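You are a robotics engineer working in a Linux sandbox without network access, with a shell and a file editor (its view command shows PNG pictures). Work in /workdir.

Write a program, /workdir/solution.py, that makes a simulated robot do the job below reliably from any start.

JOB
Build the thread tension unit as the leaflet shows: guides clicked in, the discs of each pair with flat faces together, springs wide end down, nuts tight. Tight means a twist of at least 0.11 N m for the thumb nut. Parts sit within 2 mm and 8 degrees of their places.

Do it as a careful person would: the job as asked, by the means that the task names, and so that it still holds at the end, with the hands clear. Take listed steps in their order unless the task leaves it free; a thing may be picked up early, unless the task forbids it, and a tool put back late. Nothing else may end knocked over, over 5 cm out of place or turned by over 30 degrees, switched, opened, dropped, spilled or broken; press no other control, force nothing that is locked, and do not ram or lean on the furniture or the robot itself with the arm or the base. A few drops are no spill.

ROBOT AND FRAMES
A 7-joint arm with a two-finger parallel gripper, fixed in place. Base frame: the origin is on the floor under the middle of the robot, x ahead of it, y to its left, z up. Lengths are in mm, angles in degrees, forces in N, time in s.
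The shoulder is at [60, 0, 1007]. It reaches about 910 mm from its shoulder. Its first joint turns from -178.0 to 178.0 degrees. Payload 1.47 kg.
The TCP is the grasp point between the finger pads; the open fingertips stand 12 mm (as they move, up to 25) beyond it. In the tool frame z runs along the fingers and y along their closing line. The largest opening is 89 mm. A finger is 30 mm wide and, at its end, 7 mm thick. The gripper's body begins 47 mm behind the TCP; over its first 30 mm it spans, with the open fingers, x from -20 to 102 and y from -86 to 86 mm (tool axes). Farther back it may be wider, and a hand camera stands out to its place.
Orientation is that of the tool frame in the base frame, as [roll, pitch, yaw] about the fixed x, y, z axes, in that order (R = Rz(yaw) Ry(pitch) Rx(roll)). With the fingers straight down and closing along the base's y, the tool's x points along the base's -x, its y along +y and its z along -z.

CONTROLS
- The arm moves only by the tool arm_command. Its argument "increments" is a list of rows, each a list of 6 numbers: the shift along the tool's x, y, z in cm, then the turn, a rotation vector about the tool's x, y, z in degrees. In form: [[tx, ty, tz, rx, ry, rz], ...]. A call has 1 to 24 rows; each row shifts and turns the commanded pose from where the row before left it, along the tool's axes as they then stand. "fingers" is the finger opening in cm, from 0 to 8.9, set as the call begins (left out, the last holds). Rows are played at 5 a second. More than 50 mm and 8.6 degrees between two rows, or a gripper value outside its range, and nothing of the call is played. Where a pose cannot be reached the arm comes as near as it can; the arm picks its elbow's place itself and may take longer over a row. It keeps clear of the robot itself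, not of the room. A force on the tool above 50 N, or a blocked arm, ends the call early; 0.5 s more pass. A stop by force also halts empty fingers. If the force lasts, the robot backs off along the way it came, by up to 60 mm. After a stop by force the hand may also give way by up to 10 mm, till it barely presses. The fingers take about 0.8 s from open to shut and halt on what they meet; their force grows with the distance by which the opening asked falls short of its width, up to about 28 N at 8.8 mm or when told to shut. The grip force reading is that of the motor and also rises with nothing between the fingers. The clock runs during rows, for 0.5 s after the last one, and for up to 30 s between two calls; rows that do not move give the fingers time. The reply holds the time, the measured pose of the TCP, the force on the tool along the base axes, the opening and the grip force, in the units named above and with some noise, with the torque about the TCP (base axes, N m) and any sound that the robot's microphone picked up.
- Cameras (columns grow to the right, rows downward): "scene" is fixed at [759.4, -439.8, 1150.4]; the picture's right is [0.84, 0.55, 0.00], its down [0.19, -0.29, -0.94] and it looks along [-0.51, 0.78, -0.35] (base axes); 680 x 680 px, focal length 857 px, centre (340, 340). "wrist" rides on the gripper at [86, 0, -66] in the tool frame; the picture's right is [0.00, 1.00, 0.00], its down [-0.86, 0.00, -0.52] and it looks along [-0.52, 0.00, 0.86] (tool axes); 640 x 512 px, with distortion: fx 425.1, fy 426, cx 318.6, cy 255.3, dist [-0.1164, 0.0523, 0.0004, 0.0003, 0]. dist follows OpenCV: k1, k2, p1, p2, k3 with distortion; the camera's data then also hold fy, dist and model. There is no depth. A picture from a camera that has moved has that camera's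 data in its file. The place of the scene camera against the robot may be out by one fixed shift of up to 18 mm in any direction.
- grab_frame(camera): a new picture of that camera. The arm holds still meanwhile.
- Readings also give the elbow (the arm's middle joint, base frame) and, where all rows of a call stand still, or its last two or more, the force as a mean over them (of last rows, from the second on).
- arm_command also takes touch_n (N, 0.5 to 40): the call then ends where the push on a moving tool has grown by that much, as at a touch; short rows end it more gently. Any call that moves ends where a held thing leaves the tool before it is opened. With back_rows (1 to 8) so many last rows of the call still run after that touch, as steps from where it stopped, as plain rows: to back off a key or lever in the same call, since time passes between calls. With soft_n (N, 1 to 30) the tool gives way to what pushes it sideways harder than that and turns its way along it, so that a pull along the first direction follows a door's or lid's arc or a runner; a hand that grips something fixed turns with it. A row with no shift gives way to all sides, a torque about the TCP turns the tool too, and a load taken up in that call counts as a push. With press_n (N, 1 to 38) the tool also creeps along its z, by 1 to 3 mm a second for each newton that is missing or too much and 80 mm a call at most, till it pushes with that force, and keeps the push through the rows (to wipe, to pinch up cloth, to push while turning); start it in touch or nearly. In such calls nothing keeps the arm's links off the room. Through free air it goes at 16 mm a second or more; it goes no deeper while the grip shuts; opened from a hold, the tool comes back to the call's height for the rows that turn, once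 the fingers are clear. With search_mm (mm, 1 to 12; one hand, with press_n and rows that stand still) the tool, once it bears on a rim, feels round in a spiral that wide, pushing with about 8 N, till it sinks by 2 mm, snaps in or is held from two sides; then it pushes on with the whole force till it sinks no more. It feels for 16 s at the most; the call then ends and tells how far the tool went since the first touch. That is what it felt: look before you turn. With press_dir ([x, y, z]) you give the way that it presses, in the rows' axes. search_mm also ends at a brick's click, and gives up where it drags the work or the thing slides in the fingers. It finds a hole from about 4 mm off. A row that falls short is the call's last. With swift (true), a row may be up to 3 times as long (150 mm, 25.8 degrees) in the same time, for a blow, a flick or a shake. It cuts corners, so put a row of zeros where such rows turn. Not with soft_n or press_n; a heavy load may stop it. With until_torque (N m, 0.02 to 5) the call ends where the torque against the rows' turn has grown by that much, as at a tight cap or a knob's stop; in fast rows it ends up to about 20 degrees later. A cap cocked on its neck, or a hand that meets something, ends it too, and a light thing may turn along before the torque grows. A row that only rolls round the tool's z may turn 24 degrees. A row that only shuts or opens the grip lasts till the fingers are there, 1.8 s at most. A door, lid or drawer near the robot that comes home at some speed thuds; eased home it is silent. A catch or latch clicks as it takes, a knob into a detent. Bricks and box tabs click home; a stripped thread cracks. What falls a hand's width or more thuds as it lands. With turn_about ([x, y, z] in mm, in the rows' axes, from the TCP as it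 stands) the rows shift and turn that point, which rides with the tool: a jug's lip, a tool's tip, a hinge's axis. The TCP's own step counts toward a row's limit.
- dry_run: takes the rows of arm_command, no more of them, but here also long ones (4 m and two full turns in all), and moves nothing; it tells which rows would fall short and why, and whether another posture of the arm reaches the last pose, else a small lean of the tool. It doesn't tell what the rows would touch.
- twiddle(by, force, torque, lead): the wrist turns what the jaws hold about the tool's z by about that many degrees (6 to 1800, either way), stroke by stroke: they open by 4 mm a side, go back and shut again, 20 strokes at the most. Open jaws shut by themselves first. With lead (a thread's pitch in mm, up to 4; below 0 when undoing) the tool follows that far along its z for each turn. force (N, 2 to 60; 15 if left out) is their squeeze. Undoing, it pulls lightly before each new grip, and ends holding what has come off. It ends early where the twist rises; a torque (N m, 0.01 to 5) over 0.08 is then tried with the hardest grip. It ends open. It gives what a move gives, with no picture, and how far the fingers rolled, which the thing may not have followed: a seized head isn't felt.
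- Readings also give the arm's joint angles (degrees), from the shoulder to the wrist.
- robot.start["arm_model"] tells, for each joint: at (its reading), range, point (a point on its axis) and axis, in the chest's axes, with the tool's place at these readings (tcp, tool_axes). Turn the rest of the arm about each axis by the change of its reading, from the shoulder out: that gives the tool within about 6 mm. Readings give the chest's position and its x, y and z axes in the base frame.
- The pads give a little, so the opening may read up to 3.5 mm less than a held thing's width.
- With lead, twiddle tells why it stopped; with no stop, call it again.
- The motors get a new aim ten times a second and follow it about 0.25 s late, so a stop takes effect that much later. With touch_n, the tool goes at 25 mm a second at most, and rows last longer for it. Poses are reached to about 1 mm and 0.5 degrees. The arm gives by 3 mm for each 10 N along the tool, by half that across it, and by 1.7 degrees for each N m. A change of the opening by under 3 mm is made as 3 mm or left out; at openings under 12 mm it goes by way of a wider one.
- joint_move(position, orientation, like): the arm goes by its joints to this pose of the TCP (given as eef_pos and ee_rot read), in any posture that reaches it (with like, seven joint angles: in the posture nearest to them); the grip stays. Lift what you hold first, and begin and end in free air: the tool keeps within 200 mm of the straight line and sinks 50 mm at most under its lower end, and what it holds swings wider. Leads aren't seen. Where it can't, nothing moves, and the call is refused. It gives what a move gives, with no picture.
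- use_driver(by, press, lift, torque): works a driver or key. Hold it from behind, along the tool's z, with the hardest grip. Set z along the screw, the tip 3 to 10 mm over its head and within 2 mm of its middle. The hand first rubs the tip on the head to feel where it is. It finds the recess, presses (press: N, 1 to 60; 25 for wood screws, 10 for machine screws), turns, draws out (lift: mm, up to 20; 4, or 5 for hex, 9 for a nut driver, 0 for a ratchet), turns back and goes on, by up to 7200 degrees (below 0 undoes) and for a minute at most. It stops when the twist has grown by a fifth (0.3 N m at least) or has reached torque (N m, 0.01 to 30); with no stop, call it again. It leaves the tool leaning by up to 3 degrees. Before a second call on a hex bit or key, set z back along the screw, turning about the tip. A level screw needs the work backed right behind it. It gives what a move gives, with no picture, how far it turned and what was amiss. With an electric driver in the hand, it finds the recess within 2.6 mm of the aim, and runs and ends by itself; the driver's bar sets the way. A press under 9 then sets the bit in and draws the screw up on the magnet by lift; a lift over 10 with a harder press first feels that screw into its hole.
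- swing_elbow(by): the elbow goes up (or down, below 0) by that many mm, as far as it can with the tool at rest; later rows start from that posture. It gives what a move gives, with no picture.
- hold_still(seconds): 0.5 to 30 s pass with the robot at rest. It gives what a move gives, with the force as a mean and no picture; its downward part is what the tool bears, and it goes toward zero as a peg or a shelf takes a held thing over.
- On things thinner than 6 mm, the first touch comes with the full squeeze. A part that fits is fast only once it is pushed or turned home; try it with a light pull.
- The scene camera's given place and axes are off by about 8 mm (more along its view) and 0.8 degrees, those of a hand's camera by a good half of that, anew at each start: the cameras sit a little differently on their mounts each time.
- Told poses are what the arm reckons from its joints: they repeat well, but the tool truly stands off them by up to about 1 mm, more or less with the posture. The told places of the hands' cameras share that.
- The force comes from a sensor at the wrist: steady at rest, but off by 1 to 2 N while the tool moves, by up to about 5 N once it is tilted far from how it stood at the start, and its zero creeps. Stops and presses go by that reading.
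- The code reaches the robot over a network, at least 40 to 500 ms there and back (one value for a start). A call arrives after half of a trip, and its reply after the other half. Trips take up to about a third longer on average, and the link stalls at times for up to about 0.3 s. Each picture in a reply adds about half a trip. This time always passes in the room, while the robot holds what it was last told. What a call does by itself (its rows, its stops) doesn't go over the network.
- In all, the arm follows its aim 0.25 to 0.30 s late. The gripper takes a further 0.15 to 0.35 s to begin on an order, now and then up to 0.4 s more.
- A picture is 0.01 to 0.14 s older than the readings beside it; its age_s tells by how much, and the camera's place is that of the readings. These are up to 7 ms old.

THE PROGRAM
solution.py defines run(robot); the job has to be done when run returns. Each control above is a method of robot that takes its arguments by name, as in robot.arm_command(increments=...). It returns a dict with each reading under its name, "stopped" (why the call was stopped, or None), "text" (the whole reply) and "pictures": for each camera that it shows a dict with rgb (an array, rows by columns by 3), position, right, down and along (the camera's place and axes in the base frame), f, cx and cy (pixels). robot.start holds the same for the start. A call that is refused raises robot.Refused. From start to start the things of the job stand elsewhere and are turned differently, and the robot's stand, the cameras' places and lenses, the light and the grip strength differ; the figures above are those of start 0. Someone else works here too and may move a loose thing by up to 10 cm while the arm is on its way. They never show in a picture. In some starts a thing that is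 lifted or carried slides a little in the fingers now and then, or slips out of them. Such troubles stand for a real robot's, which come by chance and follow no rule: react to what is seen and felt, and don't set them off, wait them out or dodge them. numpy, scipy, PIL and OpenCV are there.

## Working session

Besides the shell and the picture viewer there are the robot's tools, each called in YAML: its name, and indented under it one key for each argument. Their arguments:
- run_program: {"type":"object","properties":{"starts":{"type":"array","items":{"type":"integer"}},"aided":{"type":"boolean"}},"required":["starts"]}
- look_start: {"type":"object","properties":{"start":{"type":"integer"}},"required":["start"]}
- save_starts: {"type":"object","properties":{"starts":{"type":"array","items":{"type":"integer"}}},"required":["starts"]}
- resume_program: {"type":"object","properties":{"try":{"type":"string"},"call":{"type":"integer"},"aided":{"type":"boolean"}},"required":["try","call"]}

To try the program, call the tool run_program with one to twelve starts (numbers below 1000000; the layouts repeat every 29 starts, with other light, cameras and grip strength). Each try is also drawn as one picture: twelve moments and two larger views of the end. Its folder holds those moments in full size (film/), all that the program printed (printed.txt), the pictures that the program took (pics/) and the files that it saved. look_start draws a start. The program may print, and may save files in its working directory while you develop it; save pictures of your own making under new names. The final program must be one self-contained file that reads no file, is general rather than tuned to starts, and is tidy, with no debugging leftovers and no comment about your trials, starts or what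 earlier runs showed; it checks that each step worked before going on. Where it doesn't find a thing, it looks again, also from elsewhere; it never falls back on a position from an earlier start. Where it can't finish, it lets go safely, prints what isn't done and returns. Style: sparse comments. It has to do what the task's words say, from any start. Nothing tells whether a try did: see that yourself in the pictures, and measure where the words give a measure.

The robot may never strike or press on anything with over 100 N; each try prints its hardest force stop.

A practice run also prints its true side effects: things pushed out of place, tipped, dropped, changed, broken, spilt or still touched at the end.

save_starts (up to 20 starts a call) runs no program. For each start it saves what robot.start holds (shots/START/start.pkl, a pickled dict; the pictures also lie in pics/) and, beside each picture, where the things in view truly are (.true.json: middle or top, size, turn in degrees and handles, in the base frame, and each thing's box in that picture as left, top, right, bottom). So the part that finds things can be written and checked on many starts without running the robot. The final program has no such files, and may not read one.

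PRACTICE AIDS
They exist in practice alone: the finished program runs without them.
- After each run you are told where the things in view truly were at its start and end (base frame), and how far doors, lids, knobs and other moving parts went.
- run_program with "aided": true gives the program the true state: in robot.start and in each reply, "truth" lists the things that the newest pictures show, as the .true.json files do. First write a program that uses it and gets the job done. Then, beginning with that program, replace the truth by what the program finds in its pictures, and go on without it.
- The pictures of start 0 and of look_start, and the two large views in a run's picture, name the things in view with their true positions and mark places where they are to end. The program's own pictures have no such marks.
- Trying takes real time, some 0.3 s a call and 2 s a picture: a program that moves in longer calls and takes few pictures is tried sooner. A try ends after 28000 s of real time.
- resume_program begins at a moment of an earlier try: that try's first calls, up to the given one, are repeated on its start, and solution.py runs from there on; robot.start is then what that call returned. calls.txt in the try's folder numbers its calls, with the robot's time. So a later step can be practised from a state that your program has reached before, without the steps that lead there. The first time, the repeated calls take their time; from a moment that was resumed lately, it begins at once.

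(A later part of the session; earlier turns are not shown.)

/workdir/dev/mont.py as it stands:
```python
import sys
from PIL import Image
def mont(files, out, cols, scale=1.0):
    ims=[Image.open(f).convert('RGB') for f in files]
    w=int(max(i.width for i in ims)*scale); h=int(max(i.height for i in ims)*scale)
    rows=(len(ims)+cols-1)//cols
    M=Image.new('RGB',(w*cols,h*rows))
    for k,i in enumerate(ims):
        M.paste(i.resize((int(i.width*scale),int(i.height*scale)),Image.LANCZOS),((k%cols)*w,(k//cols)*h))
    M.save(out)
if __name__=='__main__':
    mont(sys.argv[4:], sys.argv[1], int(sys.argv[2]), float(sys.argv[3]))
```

View /workdir/dev/m1.png

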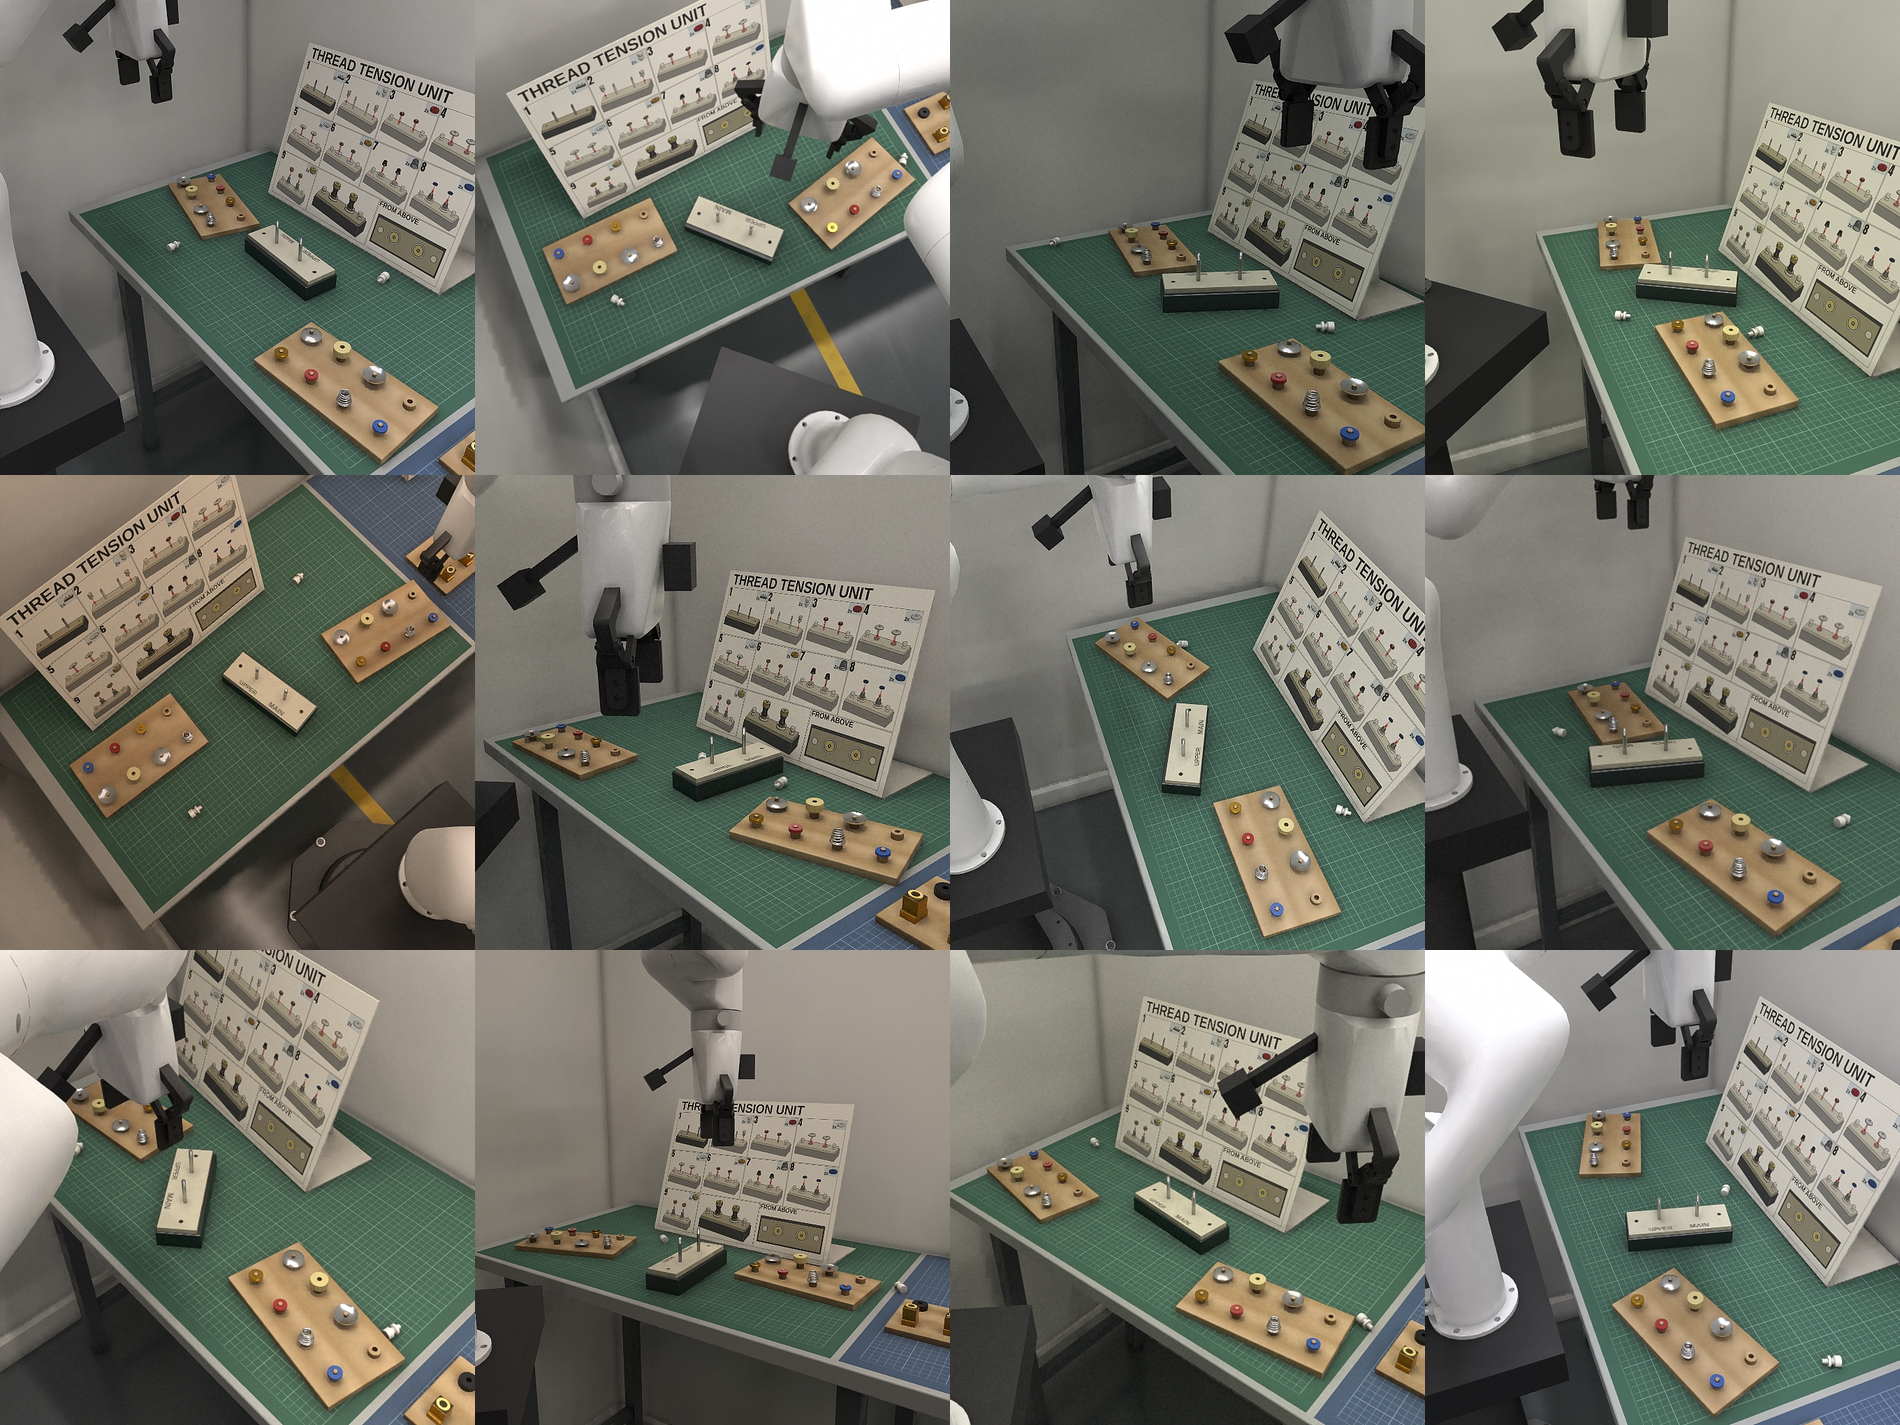

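View /workdir/dev/leaf.png

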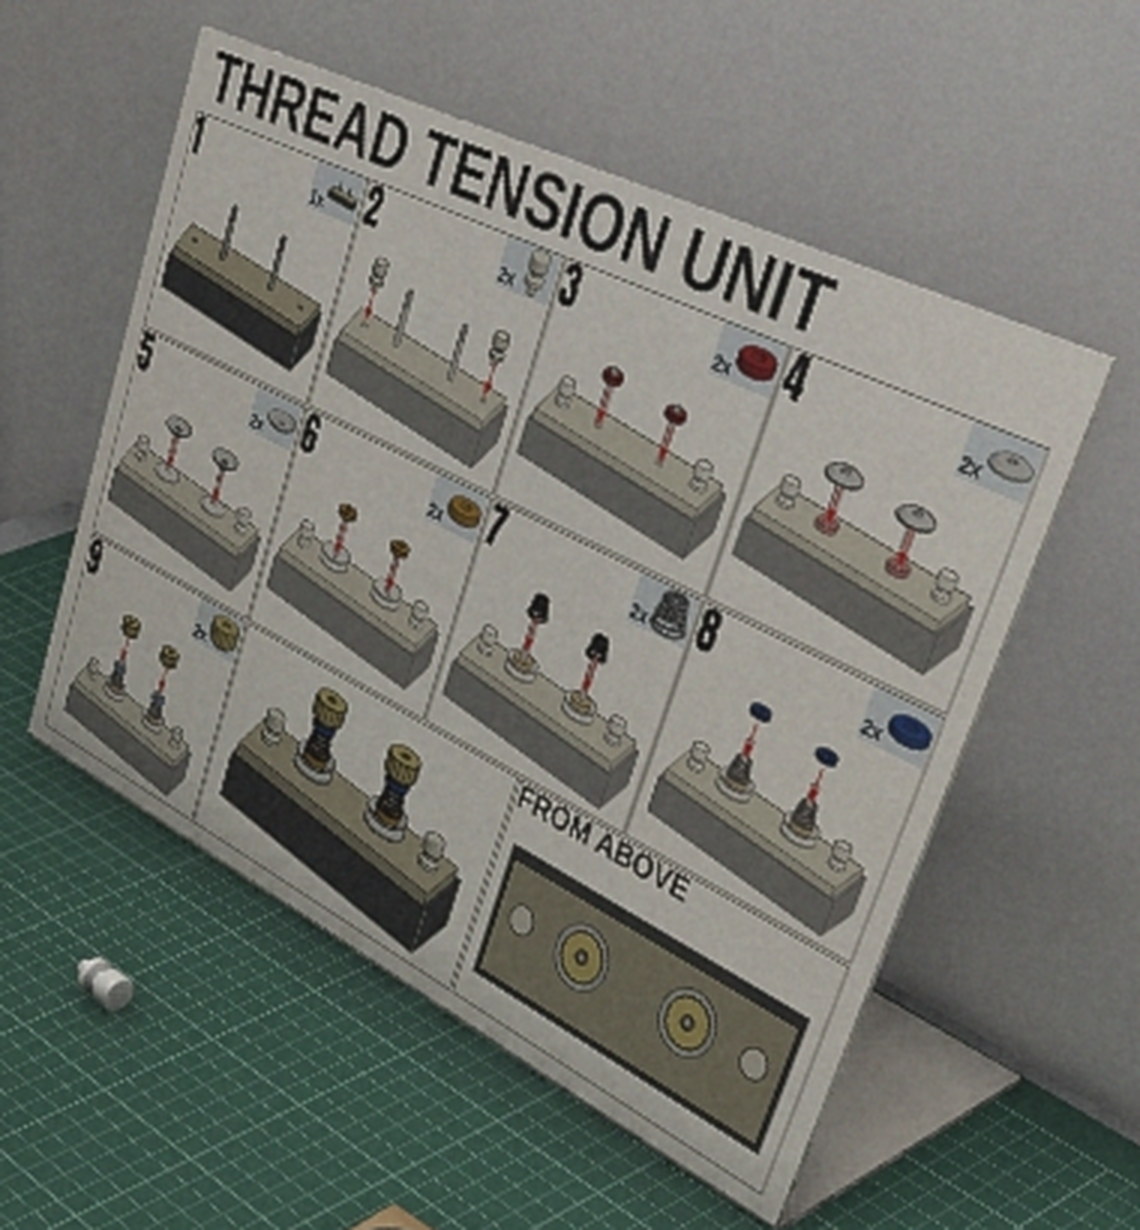

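save_starts:
  starts: [20,21,22,23,24,25,26,27,28,29,30,31,32,33,34,35,36,37,38,39]

```text
shots/20: start.pkl, pics/000_scene.true.json, pics/000_wrist.true.json
shots/21: start.pkl, pics/000_scene.true.json, pics/000_wrist.true.json
shots/22: start.pkl, pics/000_scene.true.json, pics/000_wrist.true.json
shots/23: start.pkl, pics/000_scene.true.json, pics/000_wrist.true.json
shots/24: start.pkl, pics/000_scene.true.json, pics/000_wrist.true.json
shots/25: start.pkl, pics/000_scene.true.json, pics/000_wrist.true.json
shots/26: start.pkl, pics/000_scene.true.json, pics/000_wrist.true.json
shots/27: start.pkl, pics/000_scene.true.json, pics/000_wrist.true.json
shots/28: start.pkl, pics/000_scene.true.json, pics/000_wrist.true.json
shots/29: start.pkl, pics/000_scene.true.json, pics/000_wrist.true.json
shots/30: start.pkl, pics/000_scene.true.json, pics/000_wrist.true.json
shots/31: start.pkl, pics/000_scene.true.json, pics/000_wrist.true.json
shots/32: start.pkl, pics/000_scene.true.json, pics/000_wrist.true.json
shots/33: start.pkl, pics/000_scene.true.json, pics/000_wrist.true.json
shots/34: start.pkl, pics/000_scene.true.json, pics/000_wrist.true.json
shots/35: start.pkl, pics/000_scene.true.json, pics/000_wrist.true.json
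shots/36: start.pkl, pics/000_scene.true.json, pics/000_wrist.true.json
shots/37: start.pkl, pics/000_scene.true.json, pics/000_wrist.true.json
shots/38: start.pkl, pics/000_scene.true.json, pics/000_wrist.true.json
shots/39: start.pkl, pics/000_scene.true.json, pics/000_wrist.true.json
```

```bash
cd /workdir; cat > dev/base.py <<'E'
import numpy as np, cv2, pickle, time
from scipy.spatial.transform import Rotation as Rot

def rot_of(r): return Rot.from_euler('xyz', r['ee_rot'], degrees=True).as_matrix()
def down(yaw, tilt=0.0):
    """tool z down; tool x (camera side) points to heading yaw; tilt about tool y"""
    c,s=np.cos(np.radians(yaw)),np.sin(np.radians(yaw))
    R=np.array([[c,s,0],[s,-c,0],[0,0,-1.0]])
    return R@Rot.from_euler('y',tilt,degrees=True).as_matrix()

class Arm:
    def __init__(s, robot):
        s.robot=robot; s.r=robot.start; s.n=0
    @property
    def p(s): return np.array(s.r['eef_pos'],float)
    @property
    def R(s): return rot_of(s.r)
    def rows(s,p,R,step=45,turn=8,p0=None,R0=None):
        p0=s.p if p0 is None else p0; R0=s.R if R0 is None else R0
        rv=Rot.from_matrix(R0.T@R).as_rotvec(degrees=True)
        n=max(1,int(np.ceil(max(np.linalg.norm(p-p0)/step,np.linalg.norm(rv)/turn))))
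        out=[]; Rc=R0; dR=Rot.from_rotvec(rv/n,degrees=True).as_matrix()
        for i in range(n):
            out.append([*(Rc.T@(p-p0)/n/10).tolist(),*(rv/n).tolist()]); Rc=Rc@dR
        return out
    def cmd(s,rows,**k):
        s.r=s.robot.arm_command(increments=rows,**k); return s.r
    def go(s,p,R=None,step=45,**k):
        p=np.array(p,float); R=s.R if R is None else R
        rows=s.rows(p,R,step)
        for i in range(0,len(rows),24): s.cmd(rows[i:i+24],**k)
        print('go',p.round(1),'->',s.r['eef_pos'],s.r['ee_rot'],'F',s.r['contact_force'],'w',s.r['gripper_width'],s.r['stopped'],'t',s.r['clock'],list(s.r['pictures']))
    def shot(s,name,cam='wrist'):
        r=s.robot.grab_frame(camera=cam)
        pickle.dump(r,open(f'{name}.pkl','wb'))
        cv2.imwrite(f'{name}.png',r['pictures'][cam]['rgb'][...,::-1])
        return r
E
cat dev/base.py > solution.py; cat >> solution.py <<'E'

def run(robot):
    a=Arm(robot)
    print(robot.start.keys()); print(robot.start['truth'])
    print([m for m in dir(robot) if not m.startswith('_')])
    a.go([420,100,1000],down(180),fingers=8.9); print(a.r['text']); print(a.r.keys())
    r=a.shot('a0'); print(r['text']); print(r.keys())
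    a.go([526,150,880],down(180)); a.shot('a1')
    a.go([521,208,810],down(180)); a.shot('a2')
    a.go([564,173,810],down(180)); a.shot('a3')
    a.go([606,138,810],down(180)); a.shot('a4')
    a.go([568,92,810],down(180)); a.shot('a5')
    a.go([500,140,810],down(180)); a.shot('a6')
    a.go([500,140,900],down(180))
    a.go([349,209,880],down(180)); a.shot('a7')
    a.go([349,209,860],down(129)); a.shot('a8')
    a.go([283,307,880],down(200))
    a.go([283,307,790],down(200)); a.shot('a9')
    a.go([283,307,960],down(225))
    a.go([380,330,960],down(225,-25)); a.shot('b0')
    a.go([380,330,1000],down(225,-35)); a.shot('b1')
    for w in (6,4,3,2,1.5,1,0):
        a.cmd([[0]*6]*5,fingers=w); print(w,a.r['gripper_width'],a.r['gripper_force'],a.r['clock']); a.shot(f'w{int(w*10)}')
E
```

```text
(no output)
```

run_program:
  starts: [0]
  aided: true

```text
start 0: the program ran to its end; ended at 52 s after 41 calls; force stops 0; side effects: none; picture: runs/004_start0/film.png
truly, at the start (base frame, mm): tension block middle [349.0, 209.0, 780.0], turned 39.0 degrees; felt washer middle [153.0, 460.0, 763.0], turned 141.0 degrees; tension disc middle [158.0, 379.0, 760.0], turned 141.0 degrees; tension disc middle [73.0, 449.0, 763.0], turned 141.0 degrees; brass collar middle [196.0, 426.0, 763.0], turned 141.0 degrees; cone spring middle [201.0, 344.0, 768.0], turned 141.0 degrees; stop washer middle [111.0, 495.0, 763.0], turned 141.0 degrees; felt washer middle [526.0, 127.0, 763.0], turned 141.0 degrees; tension disc middle [521.0, 208.0, 760.0], turned 141.0 degrees; tension disc middle [606.0, 138.0, 763.0], turned 141.0 degrees; brass collar middle [483.0, 161.0, 763.0], turned 141.0 degrees; cone spring middle [568.0, 92.0, 768.0],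 turned 141.0 degrees; stop washer middle [611.0, 57.0, 763.0], turned 141.0 degrees; thumb nut middle [116.0, 414.0, 768.0], turned 141.0 degrees; thread guide middle [283.0, 307.0, 747.0], turned -69.0 degrees; thumb nut middle [564.0, 173.0, 768.0], turned 141.0 degrees
truly, at the end (base frame, mm): tension block middle [349.0, 209.0, 780.0], turned 39.0 degrees; felt washer middle [153.0, 460.0, 763.0], turned 141.0 degrees; tension disc middle [158.0, 379.0, 760.0], turned 141.0 degrees; tension disc middle [73.0, 449.0, 763.0], turned 141.0 degrees; brass collar middle [196.0, 426.0, 763.0], turned 141.0 degrees; cone spring middle [201.0, 344.0, 768.0], turned 141.0 degrees; stop washer middle [111.0, 495.0, 763.0], turned 141.0 degrees; felt washer middle [526.0, 127.0, 763.0], turned 141.0 degrees; tension disc middle [521.0, 208.0, 760.0], turned 141.0 degrees; tension disc middle [606.0, 138.0, 763.0], turned 141.0 degrees; brass collar middle [483.0, 161.0, 763.0], turned 141.0 degrees; cone spring middle [568.0, 92.0, 768.0], turned 141.0 degrees; stop washer middle [611.0, 57.0, 763.0], turned 141.0 degrees; thumb nut middle [116.0, 414.0, 768.0], turned 141.0 degrees; thread guide middle [283.0, 307.0, 747.0], turned -69.0 degrees; thumb nut middle [564.0, 173.0, 768.0], turned 141.0 degrees
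75.0]}]
['Refused', 'start']
go [ 420.  100. 1000.] -> [420.0, 100.8, 1000.1] [-179.8, 0.1, 179.9] F [-0.1, 0.0, 0.3] w 88.9 None t 1.8 []
clock: 1.8
eef_pos: [420.0, 100.8, 1000.1]
ee_rot: [-179.8, 0.1, 179.9]
contact_force: [-0.1, 0.0, 0.3]
ft_torque: [0.0, -0.02, 0.01]
gripper_width: 88.9
gripper_force: 0.0
joint angles: [-74.6, -65.1, 58.9, 126.3, 51.5, 97.2, 149.5]
elbow: [36.1, 256.8, 1155.2]
joints allow a turn about the tool's z of: [40.0, -360.0]
chest position: [0.2, -0.0, 1006.8]
chest axes: [[1.0, 0.0001, 0.0], [-0.0001, 1.0, 0.0], [0.0, 0.0, 1.0]]
dict_keys(['stopped', 'text', 'clock', 'eef_pos', 'ee_rot', 'contact_force', 'ft_torque', 'gripper_width', 'gripper_force', 'joint angles', 'elbow', "joints allow a turn about the tool's z of", 'chest position', 'chest axes', 'truth', 'pictures'])
taken
dict_keys(['stopped', 'text', 'taken', 'truth', 'pictures'])
go [526. 150. 880.] -> [525.5, 149.9, 880.0] [179.9, -0.2, 180.0] F [0.1, -0.1, 0.5] w 88.9 None t 4.0 []
go [521. 208. 810.] -> [521.5, 208.2, 810.1] [179.9, 0.0, 180.0] F [0.1, -0.2, 0.4] w 88.9 None t 6.0 []
go [564. 173. 810.] -> [563.9, 174.4, 810.0] [179.8, -0.2, -179.9] F [0.4, 0.2, 0.4] w 88.9 None t 7.8 []
go [606. 138. 810.] -> [606.4, 137.5, 810.1] [-179.8, 0.2, -179.7] F [-0.2, -0.2, 0.6] w 88.9 None t 9.8 []
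go [568.  92. 810.] -> [566.8, 91.5, 810.7] [179.8, 0.3, 179.7] F [-0.1, 0.6, 0.5] w 88.9 None t 11.6 []
go [500. 140. 810.] -> [500.3, 139.1, 809.7] [-179.6, 0.2, 180.0] F [0.3, -0.1, 0.5] w 88.9 None t 13.5 []
go [500. 140. 900.] -> [500.6, 140.9, 900.0] [179.8, -0.2, -179.9] F [0.1, 0.1, 0.5] w 88.9 None t 15.4 []
go [349. 209. 880.] -> [350.2, 208.8, 880.4] [179.8, -0.3, -179.9] F [-0.3, 0.1, 0.2] w 88.9 None t 18.4 []
go [349. 209. 860.] -> [349.3, 207.7, 873.3] [-179.8, -0.2, 161.0] F [0.0, 0.1, 0.0] w 88.9 None t 21.2 []
go [283. 307. 880.] -> [300.1, 280.2, 877.9] [180.0, 0.1, -170.6] F [-0.4, -0.2, 0.3] w 88.9 None t 23.4 []
go [283. 307. 790.] -> [300.7, 280.0, 877.2] [179.9, 0.1, -170.7] F [-0.3, -0.3, 0.4] w 88.9 None t 24.4 []
go [283. 307. 960.] -> [282.8, 307.3, 960.2] [-179.8, 0.2, -134.9] F [-0.3, 0.0, 0.3] w 88.9 None t 26.9 []
go [380. 330. 960.] -> [380.3, 330.4, 959.2] [179.5, 24.8, -135.0] F [-0.2, -0.8, 0.4] w 88.9 None t 29.0 []
go [ 380.  330. 1000.] -> [379.5, 329.3, 1000.5] [-179.9, 34.8, -135.3] F [0.0, -0.8, 0.7] w 88.9 None t 30.9 []
6 60.0 0.2 33.9
4 39.9 0.0 36.9
3 30.0 0.1 39.7
2 20.1 0.1 42.5
1.5 14.8 0.1 45.4
1 9.9 0.1 48.0
0 0.0 22.6 50.9
```

```bash
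cd /workdir; ls runs/004_start0 runs/004_start0/*/ | head -80; cat runs/004_start0/calls.txt | cut -c1-200 | head -30; cut -c1-300 runs/004_start0/printed.txt | head -5; R=runs/004_start0; python3 dev/mont.py dev/m1.png 3 1 $R/a{1,2,3,4,5,6,7,8,9}.png
```

```text
runs/004_start0:
a0.pkl
a0.png
a1.pkl
a1.png
a2.pkl
a2.png
a3.pkl
a3.png
a4.pkl
a4.png
a5.pkl
a5.png
a6.pkl
a6.png
a7.pkl
a7.png
a8.pkl
a8.png
a9.pkl
a9.png
b0.pkl
b0.png
b1.pkl
b1.png
calls.txt
film
film.png
pics
printed.txt
solution.py
w0.pkl
w0.png
w10.pkl
w10.png
w15.pkl
w15.png
w20.pkl
w20.png
w30.pkl
w30.png
w40.pkl
w40.png
w60.pkl
w60.png

runs/004_start0/film/:
00_0s.png
01_6s.png
02_12s.png
03_12s.png
04_18s.png
05_24s.png
06_31s.png
07_37s.png
08_43s.png
09_43s.png
10_48s.png
11_52s.png

runs/004_start0/pics/:
000_scene.json
000_scene.png
000_wrist.json
000_wrist.png
002_wrist.json
002_wrist.png
004_wrist.json
004_wrist.png
007_wrist.json
007_wrist.png
009_wrist.json
009_wrist.png
011_wrist.json
011_wrist.png
014_wrist.json
014_wrist.png
016_wrist.json
016_wrist.png
020_wrist.json
1 1.8 s arm_command
2 2.1 s grab_frame
3 4.0 s arm_command
4 4.3 s grab_frame
5 6.0 s arm_command
6 6.4 s grab_frame
7 7.8 s arm_command
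8 8.2 s grab_frame
9 9.8 s arm_command
10 10.1 s grab_frame
11 11.6 s arm_command
12 12.0 s grab_frame
13 13.5 s arm_command
14 13.8 s grab_frame
15 15.4 s arm_command
16 18.4 s arm_command
17 18.7 s grab_frame
18 21.2 s arm_command
19 21.5 s grab_frame
20 23.4 s arm_command
21 24.4 s arm_command
22 24.8 s grab_frame
23 26.9 s arm_command
24 29.0 s arm_command
25 29.3 s grab_frame
26 30.9 s arm_command
27 31.2 s grab_frame
28 33.9 s arm_command
29 34.2 s grab_frame
30 36.9 s arm_command
dict_keys(['stopped', 'text', 'clock', 'eef_pos', 'ee_rot', 'contact_force', 'ft_torque', 'gripper_width', 'gripper_force', 'joint angles', 'elbow', 'chest position', 'chest axes', 'truth', 'pictures', 'arm_model'])
[{'name': 'tension block', 'centre': [349.0, 209.0, 780.0], 'size': [170.0, 64.0, 80.0], 'yaw': 39.0, 'tilt': 0, 'foot_top_z': [740.0, 820.0]}, {'name': 'felt washer', 'centre': [153.0, 460.0, 763.0], 'size': [18.0, 18.0, 5.0], 'yaw': 141.0, 'tilt': 0, 'foot_top_z': [761.0, 766.0]}, {'name': 'tensio
['Refused', 'start']
go [ 420.  100. 1000.] -> [420.0, 100.8, 1000.1] [-179.8, 0.1, 179.9] F [-0.1, 0.0, 0.3] w 88.9 None t 1.8 []
clock: 1.8
```

View /workdir/dev/m1.png

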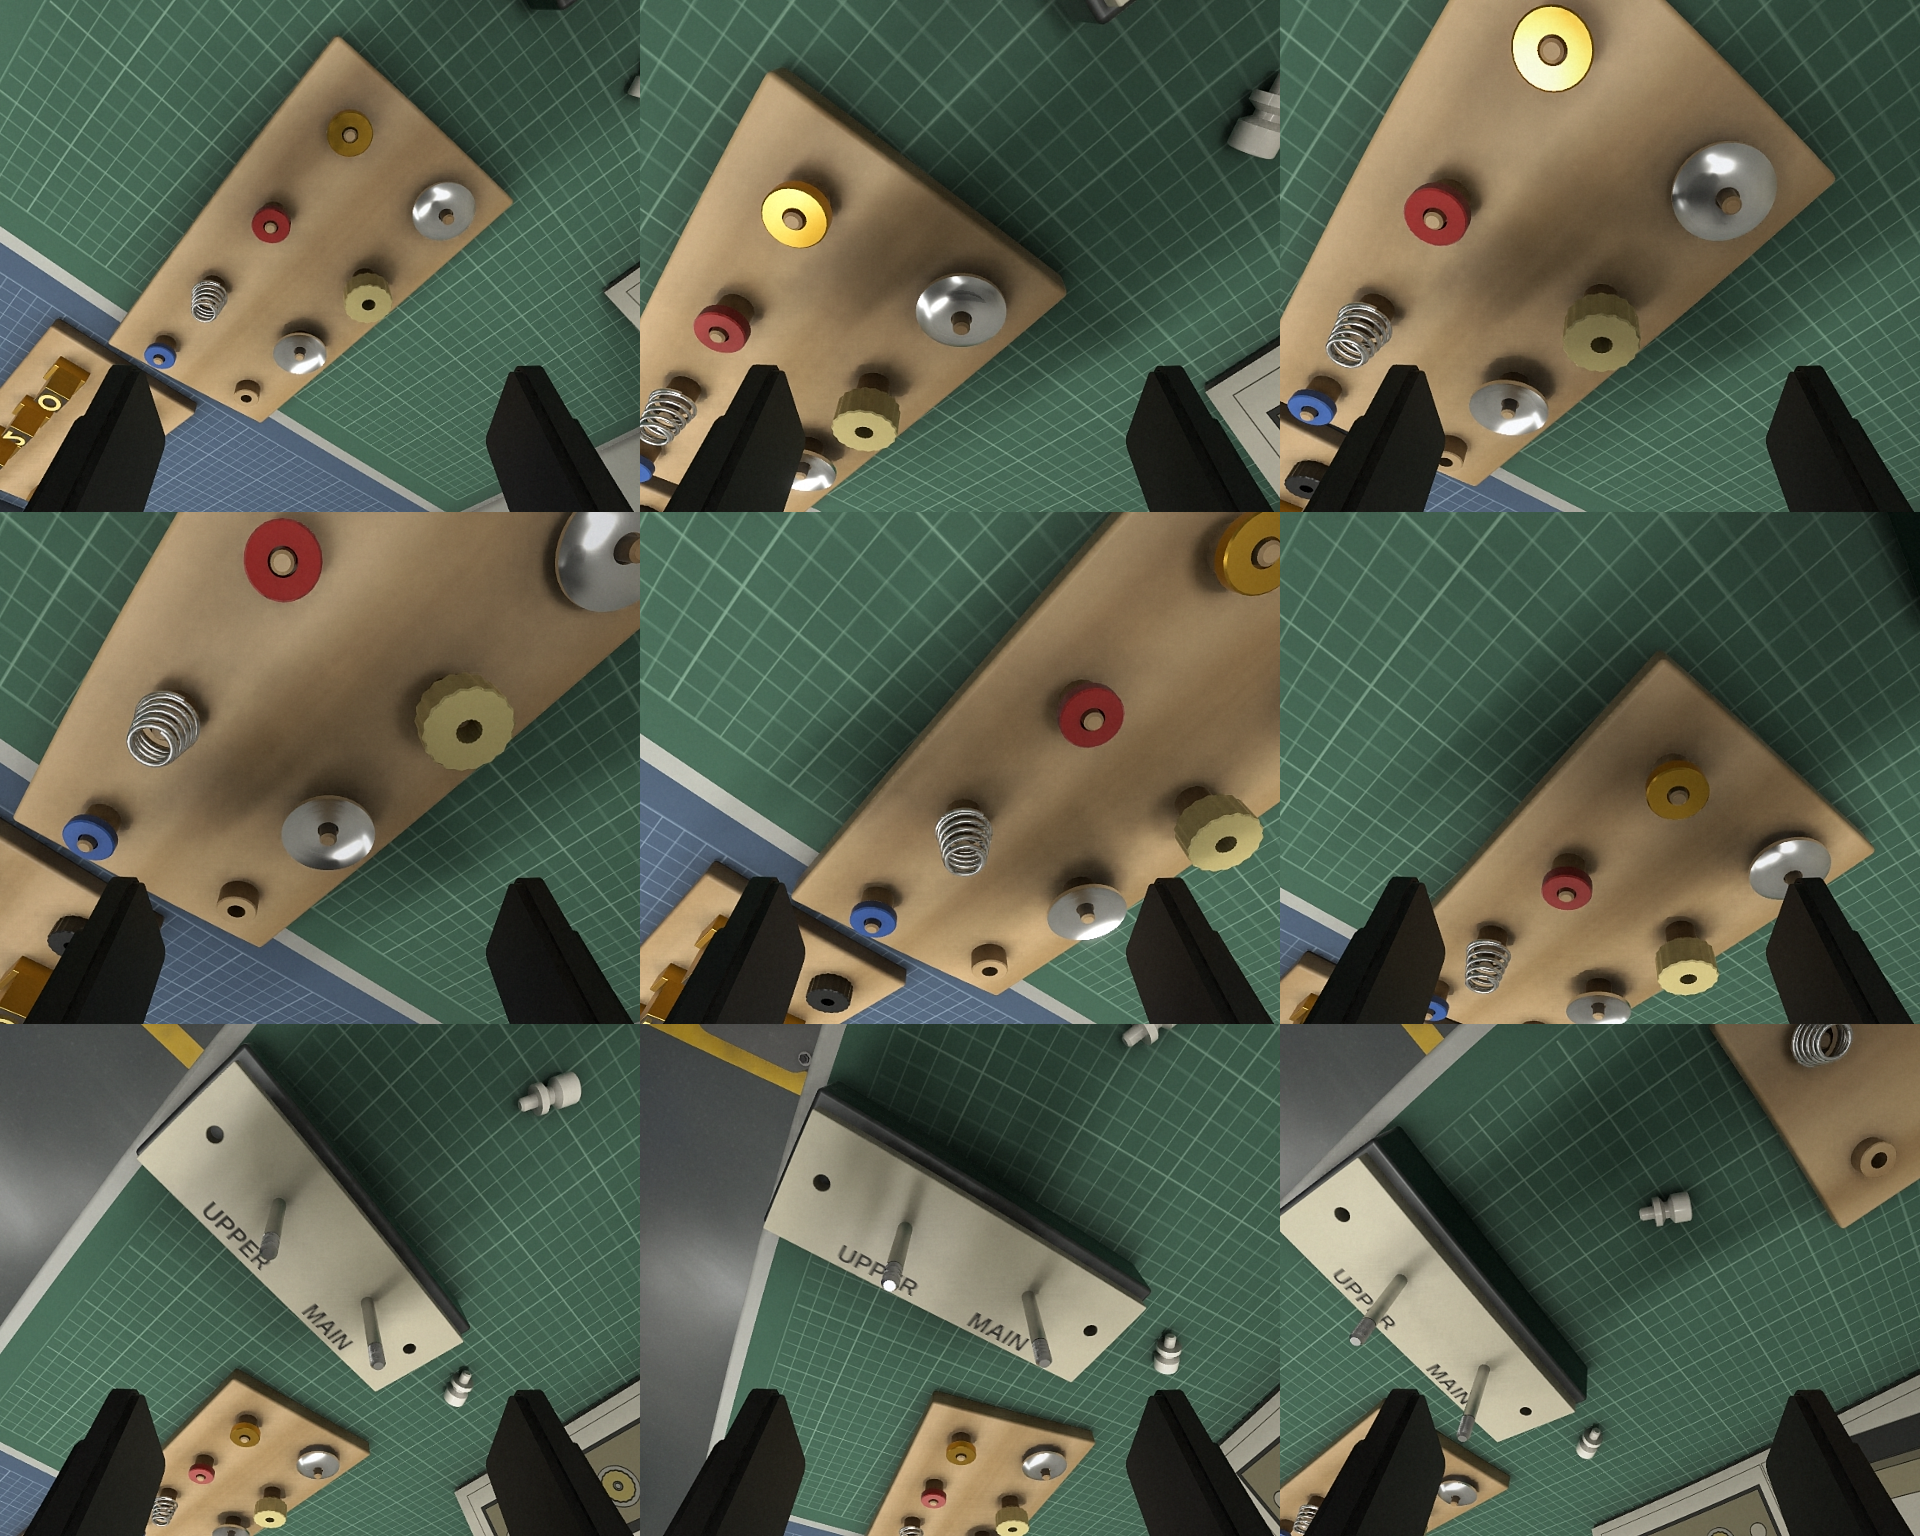

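```bash
cd /workdir; R=runs/004_start0; python3 dev/mont.py dev/m1.png 3 0.8 $R/b0.png $R/w{60,30,20,10,0}.png; python3 - <<'E'
import json,pickle,numpy as np
for s in range(40):
    d=pickle.load(open(f'/workdir/shots/{s}/start.pkl','rb'))
    t=json.load(open(f'/workdir/shots/{s}/pics/000_scene.true.json'))['things']
    f=lambda n:[(int(x['centre'][0]),int(x['centre'][1]),int(x['centre'][2]),int(x['yaw']),x['tilt']) for x in t if x['name']==n]
    print(s,[int(v) for v in d['joint angles']],'B',f('tension block'),'G',f('thread guide'),'N',[x[:2]+x[3:4] for x in f('thumb nut')])
E
```

```text
0 [-98, -50, 64, 122, 43, 86, 131] B [(349, 209, 780, 39, 0)] G [(283, 307, 747, -69, 90)] N [(116, 414, 141), (564, 173, 141)]
1 [92, 3, 0, 102, 0, 74, -87] B [(422, 112, 780, -50, 0)] G [(308, 473, 747, 134, 90)] N [(70, 529, 166), (466, 278, 138)]
2 [68, -36, -34, 129, -19, 81, -138] B [(521, -41, 780, 88, 0)] G [(398, 125, 747, 7, 90)] N [(510, 242, 76), (434, -256, 96)]
3 [65, -16, -31, 116, -8, 77, -143] B [(365, 261, 780, 86, 0)] G [(177, 412, 747, -101, 90)] N [(218, 459, 136), (503, 119, 149)]
4 [-40, -13, 4, 117, 1, 75, 143] B [(506, 78, 780, 154, 0)] G [(378, 425, 747, -147, 90)] N [(497, 344, 76), (485, -159, 88)]
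5 [77, -46, -43, 119, -29, 96, -139] B [(352, 366, 780, -166, 0)] G [(287, 249, 747, 17, 90)] N [(126, 503, 122), (466, 243, 135)]
6 [-40, -5, 2, 118, 0, 67, 141] B [(476, 6, 780, -169, 0)] G [(396, 236, 747, -92, 90)] N [(507, 279, 89), (468, -221, 83)]
7 [-103, -46, 64, 122, 41, 84, 127] B [(495, 251, 780, 43, 0)] G [(444, 323, 747, 97, 90)] N [(175, 336, 141), (619, 117, 155)]
8 [71, -38, -38, 124, -22, 87, -139] B [(437, 33, 780, 64, 0)] G [(517, 287, 751, 51, 116)] N [(410, 290, 115), (524, -166, 87)]
9 [76, -52, -44, 119, -34, 101, -141] B [(354, -122, 780, 159, 0)] G [(285, 53, 747, 120, 90)] N [(377, 106, 82), (375, -328, 98)]
10 [83, -43, -62, 125, -38, 80, -143] B [(550, 86, 780, -138, 0)] G [(494, 299, 747, 26, 90), (594, -258, 747, 82, 90)] N [(569, 342, 94), (569, -156, 80)]
11 [94, -34, -62, 124, -31, 75, -134] B [(409, 212, 780, -130, 0)] G [(388, 418, 747, 100, 90)] N [(173, 408, 154), (601, 179, 131)]
12 [87, -36, -66, 108, -32, 88, -152] B [(386, 392, 780, -53, 0)] G [(236, 679, 747, -66, 90)] N [(103, 537, 124), (481, 205, 142)]
13 [72, -57, -41, 122, -35, 104, -142] B [(393, 32, 780, -14, 0)] G [(515, 104, 747, 51, 90)] N [(348, 360, 71), (352, -131, 108)]
14 [84, -21, -53, 120, -17, 73, -142] B [(502, -146, 780, 127, 0)] G [(624, 212, 747, -153, 90)] N [(420, 131, 103), (490, -365, 75)]
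15 [94, -39, -59, 116, -33, 86, -136] B [(422, 456, 780, -43, 0)] G [(284, 432, 747, 42, 90)] N [(108, 554, 132), (489, 259, 128)]
16 [91, -8, 0, 111, 0, 76, -87] B [(436, 414, 780, -98, 0)] G [(267, 735, 747, 62, 90)] N [(165, 592, 126), (586, 282, 132)]
17 [-33, -5, 2, 111, 0, 73, 148] B [(508, -66, 780, -66, 0)] G [(587, 172, 747, 1, 90)] N [(431, 185, 107), (509, -257, 103)]
18 [81, -15, -48, 113, -11, 77, -143] B [(375, 300, 780, -123, 0)] G [(330, 487, 747, -102, 90)] N [(185, 426, 133), (491, 142, 137)]
19 [33, 1, 3, 106, 0, 72, -142] B [(282, 346, 780, -97, 0)] G [(394, 417, 747, 13, 90)] N [(89, 525, 139), (449, 166, 127)]
20 [73, -32, -39, 124, -20, 82, -138] B [(423, 338, 780, 17, 0)] G [(252, 670, 747, 140, 90)] N [(183, 426, 155), (602, 203, 134)]
21 [-98, -44, 61, 117, 37, 87, 132] B [(456, -89, 780, 171, 0)] G [(574, 76, 747, -20, 90)] N [(419, 176, 82), (434, -256, 76)]
22 [89, -35, -68, 113, -33, 82, -149] B [(418, 63, 780, 176, 0)] G [(443, -12, 747, -52, 90)] N [(422, 297, 78), (412, -218, 86)]
23 [-104, -49, 65, 122, 43, 85, 125] B [(442, -97, 780, 161, 0)] G [(430, 21, 747, -162, 90)] N [(430, 211, 83), (428, -292, 119)]
24 [-46, -21, 1, 130, 0, 70, 134] B [(517, 86, 780, 130, 0)] G [(643, 33, 747, -115, 90)] N [(520, 336, 98), (645, -137, 90)]
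25 [-91, 5, -1, 101, 0, 73, 87] B [(296, -352, 780, 121, 0)] G [(618, -184, 747, 119, 90)] N [(512, -64, 6), (170, -475, 61)]
26 [43, 2, 1, 102, 0, 75, -135] B [(408, 201, 780, -113, 0)] G [(450, 348, 747, 172, 90)] N [(264, 437, 118), (606, 156, 136)]
27 [22, 0, 8, 108, 0, 70, -149] B [(403, 309, 780, -162, 0)] G [(115, 417, 747, -52, 90)] N [(207, 447, 144), (584, 203, 132)]
28 [57, -10, 0, 108, 0, 81, -121] B [(390, 423, 780, 42, 0)] G [(202, 477, 747, -16, 90)] N [(248, 584, 141), (544, 246, 140)]
29 [38, -2, 0, 112, 0, 70, -141] B [(349, 209, 780, 39, 0)] G [(283, 307, 747, -69, 90)] N [(116, 414, 141), (564, 173, 141)]
30 [51, -40, -38, 123, -23, 90, -160] B [(422, 112, 780, -50, 0)] G [(308, 473, 747, 134, 90)] N [(70, 529, 166), (466, 278, 138)]
31 [84, -41, -64, 123, -37, 80, -145] B [(521, -41, 780, 88, 0)] G [(398, 125, 747, 7, 90)] N [(510, 242, 76), (434, -256, 96)]
32 [92, -40, -59, 115, -33, 88, -138] B [(365, 261, 780, 86, 0)] G [(177, 412, 747, -101, 90)] N [(218, 459, 136), (503, 119, 149)]
33 [-30, -5, 3, 114, 0, 71, 152] B [(506, 78, 780, 154, 0)] G [(378, 425, 747, -147, 90)] N [(497, 344, 76), (485, -159, 88)]
34 [46, -17, 1, 126, 0, 70, -132] B [(352, 366, 780, -166, 0)] G [(287, 249, 747, 17, 90)] N [(126, 503, 122), (466, 243, 135)]
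35 [-100, -43, 61, 117, 37, 87, 130] B [(476, 6, 780, -169, 0)] G [(396, 236, 747, -92, 90)] N [(507, 279, 89), (468, -221, 83)]
36 [90, -44, -63, 123, -39, 82, -138] B [(495, 251, 780, 43, 0)] G [(444, 323, 747, 97, 90), (574, 230, 747, -119, 90)] N [(175, 336, 141), (619, 117, 155)]
37 [-69, 2, 27, 105, -1, 72, 138] B [(437, 33, 780, 64, 0)] G [(517, 287, 751, 51, 116)] N [(410, 290, 115), (524, -166, 87)]
38 [-64, -1, 0, 112, 0, 69, 115] B [(354, -122, 780, 159, 0)] G [(285, 53, 747, 120, 90)] N [(377, 106, 82), (375, -328, 98)]
39 [-28, -3, 0, 114, 0, 69, 152] B [(550, 86, 780, -138, 0)] G [(494, 299, 747, 26, 90)] N [(569, 342, 94), (569, -156, 80)]
```

View /workdir/dev/m1.png

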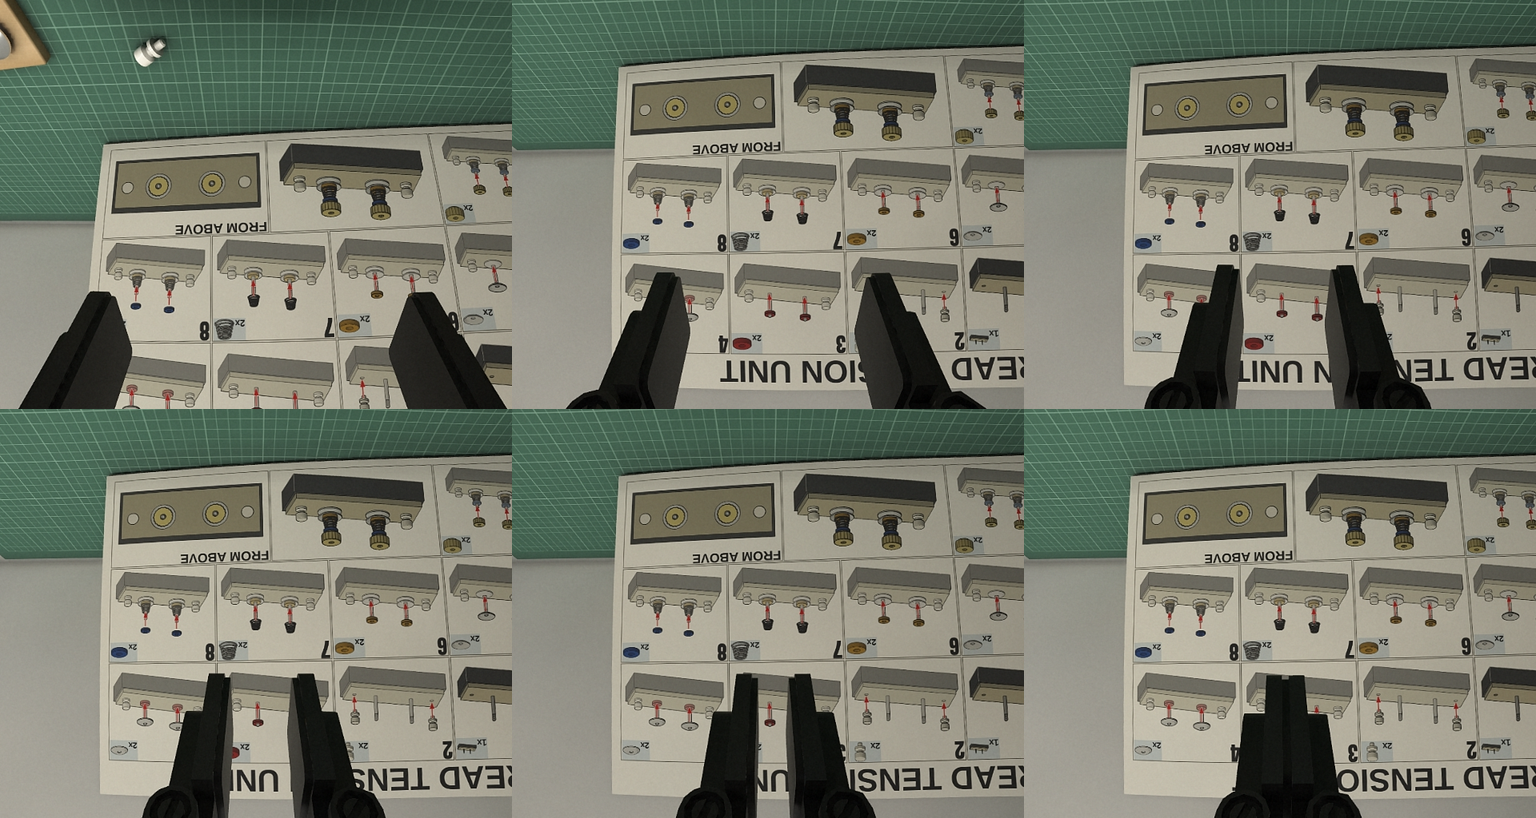

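```bash
cd /workdir; python3 - <<'E'
import pickle,numpy as np
from scipy.spatial.transform import Rotation as Rot
np.set_printoptions(precision=3,suppress=True,linewidth=150)
for s in (0,1,2,7):
    d=pickle.load(open(f'shots/{s}/start.pkl','rb')); m=d['arm_model']
    at=np.array(m['at']); P=np.array(m['point']); A=np.array(m['axis'])
    T=np.eye(4); pts=[];axs=[]
    for i in range(7):
        pts.append(T[:3,:3]@P[i]+T[:3,3]); axs.append(T[:3,:3]@A[i])
        R=Rot.from_rotvec(-A[i]/np.linalg.norm(A[i])*at[i],degrees=True).as_matrix(); M=np.eye(4); M[:3,:3]=R; M[:3,3]=P[i]-R@P[i]; T=T@M
    print(np.c_[np.array(pts),np.array(axs)] if s<2 else '', T[:3,:3]@np.array(m['tcp'])+T[:3,3], (T[:3,:3]@np.array(m['tool_axes']).T).ravel(), m['range'] if s==1 else '')
E
cat dev/base.py > solution.py; cat >> solution.py <<'E'

def run(robot):
    a=Arm(robot)
    r=robot.joint_move(position=[450,100,950],orientation=[180,0,20],like=[15,0,0,100,0,90,0]); a.r=r; print(r['text'])
    print(robot.dry_run(increments=[[0,0,10,0,0,0],[0,0,0,0,0,170],[0,0,0,0,0,100]]))
    tgt=np.array([450,100,900.])
    for i in range(5): a.go(tgt,down(20))
    for i in range(3): a.cmd([[0]*6]*2); print(a.r['eef_pos'],a.r['ee_rot'],a.r['clock'])
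    for i in range(5): a.cmd([[0.03,0,0,0,0,0]]); print('x.3',a.r['eef_pos'],a.r['ee_rot'],a.r['clock'])
    for i in range(5): a.cmd([[0,0.03,0,0,0,0]]); print('y.3',a.r['eef_pos'],a.r['ee_rot'],a.r['clock'])
    for i in range(5): a.cmd([[0,0,0.3,0,0,0]]); print('z3',a.r['eef_pos'],a.r['ee_rot'],a.r['clock'])
    for i in range(5): a.cmd([[0,0,-0.1,0,0,0]]*5); print('z-5',a.r['eef_pos'],a.r['ee_rot'],a.r['clock'])
    for i in range(3): a.cmd([[0,0,0.1,0,0,0]]*5+[[0]*6]*3); print('z5w',a.r['eef_pos'],a.r['ee_rot'],a.r['clock'])
    for k,(yaw,w) in enumerate(((33,8.9),(33,1.4),(123,1.4),(123,3.6),(123,8.9),(-57,8.9))):
        a.go([440,60,830],down(yaw),fingers=w); a.cmd([[0]*6]*3); print(a.r['joint angles'],a.r['elbow']); a.shot(f's{k}','scene'); pickle.dump(a.r,open(f'r{k}.pkl','wb'))
E
```

```text
[[ 60.      0.      0.      0.      0.      1.   ]
 [ 60.      0.      0.      0.      1.      0.   ]
 [ 60.038  -0.011 292.985  -0.      0.      1.   ]
 [112.5     0.042 293.017   0.      1.     -0.   ]
 [ 34.963   0.09  635.542  -0.      0.      1.   ]
 [ 34.963   0.09  635.542   0.      1.     -0.   ]
 [-41.048   0.066 732.523  -0.      0.      1.   ]] [-41.063   0.04  882.323] [-1. -0. -0.  0. -1.  0. -0.  0.  1.] 
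[[ 60.      0.      0.      0.      0.      1.   ]
 [ 60.      0.      0.     -0.      1.      0.   ]
 [ 59.943   0.025 292.964  -0.      0.      1.   ]
 [112.529   0.042 293.013  -0.      1.      0.   ]
 [ 35.01    0.011 635.477  -0.     -0.      1.   ]
 [ 35.01    0.011 635.477  -0.      1.      0.   ]
 [-40.939  -0.015 732.417  -0.      0.      1.   ]] [-40.993  -0.022 882.217] [-1. -0. -0.  0. -1.  0. -0.  0.  1.] [[-175.0, 175.0], [-116.0, 118.0], [-175.0, 175.0], [-3.0, 181.0], [-175.0, 175.0], [-95.0, 178.0], [-175.0, 175.0]]
 [-41.065  -0.028 882.308] [-1. -0.  0.  0. -1.  0.  0.  0.  1.] 
 [-40.971  -0.039 882.126] [-1.  0.  0. -0. -1.  0.  0.  0.  1.] 
```

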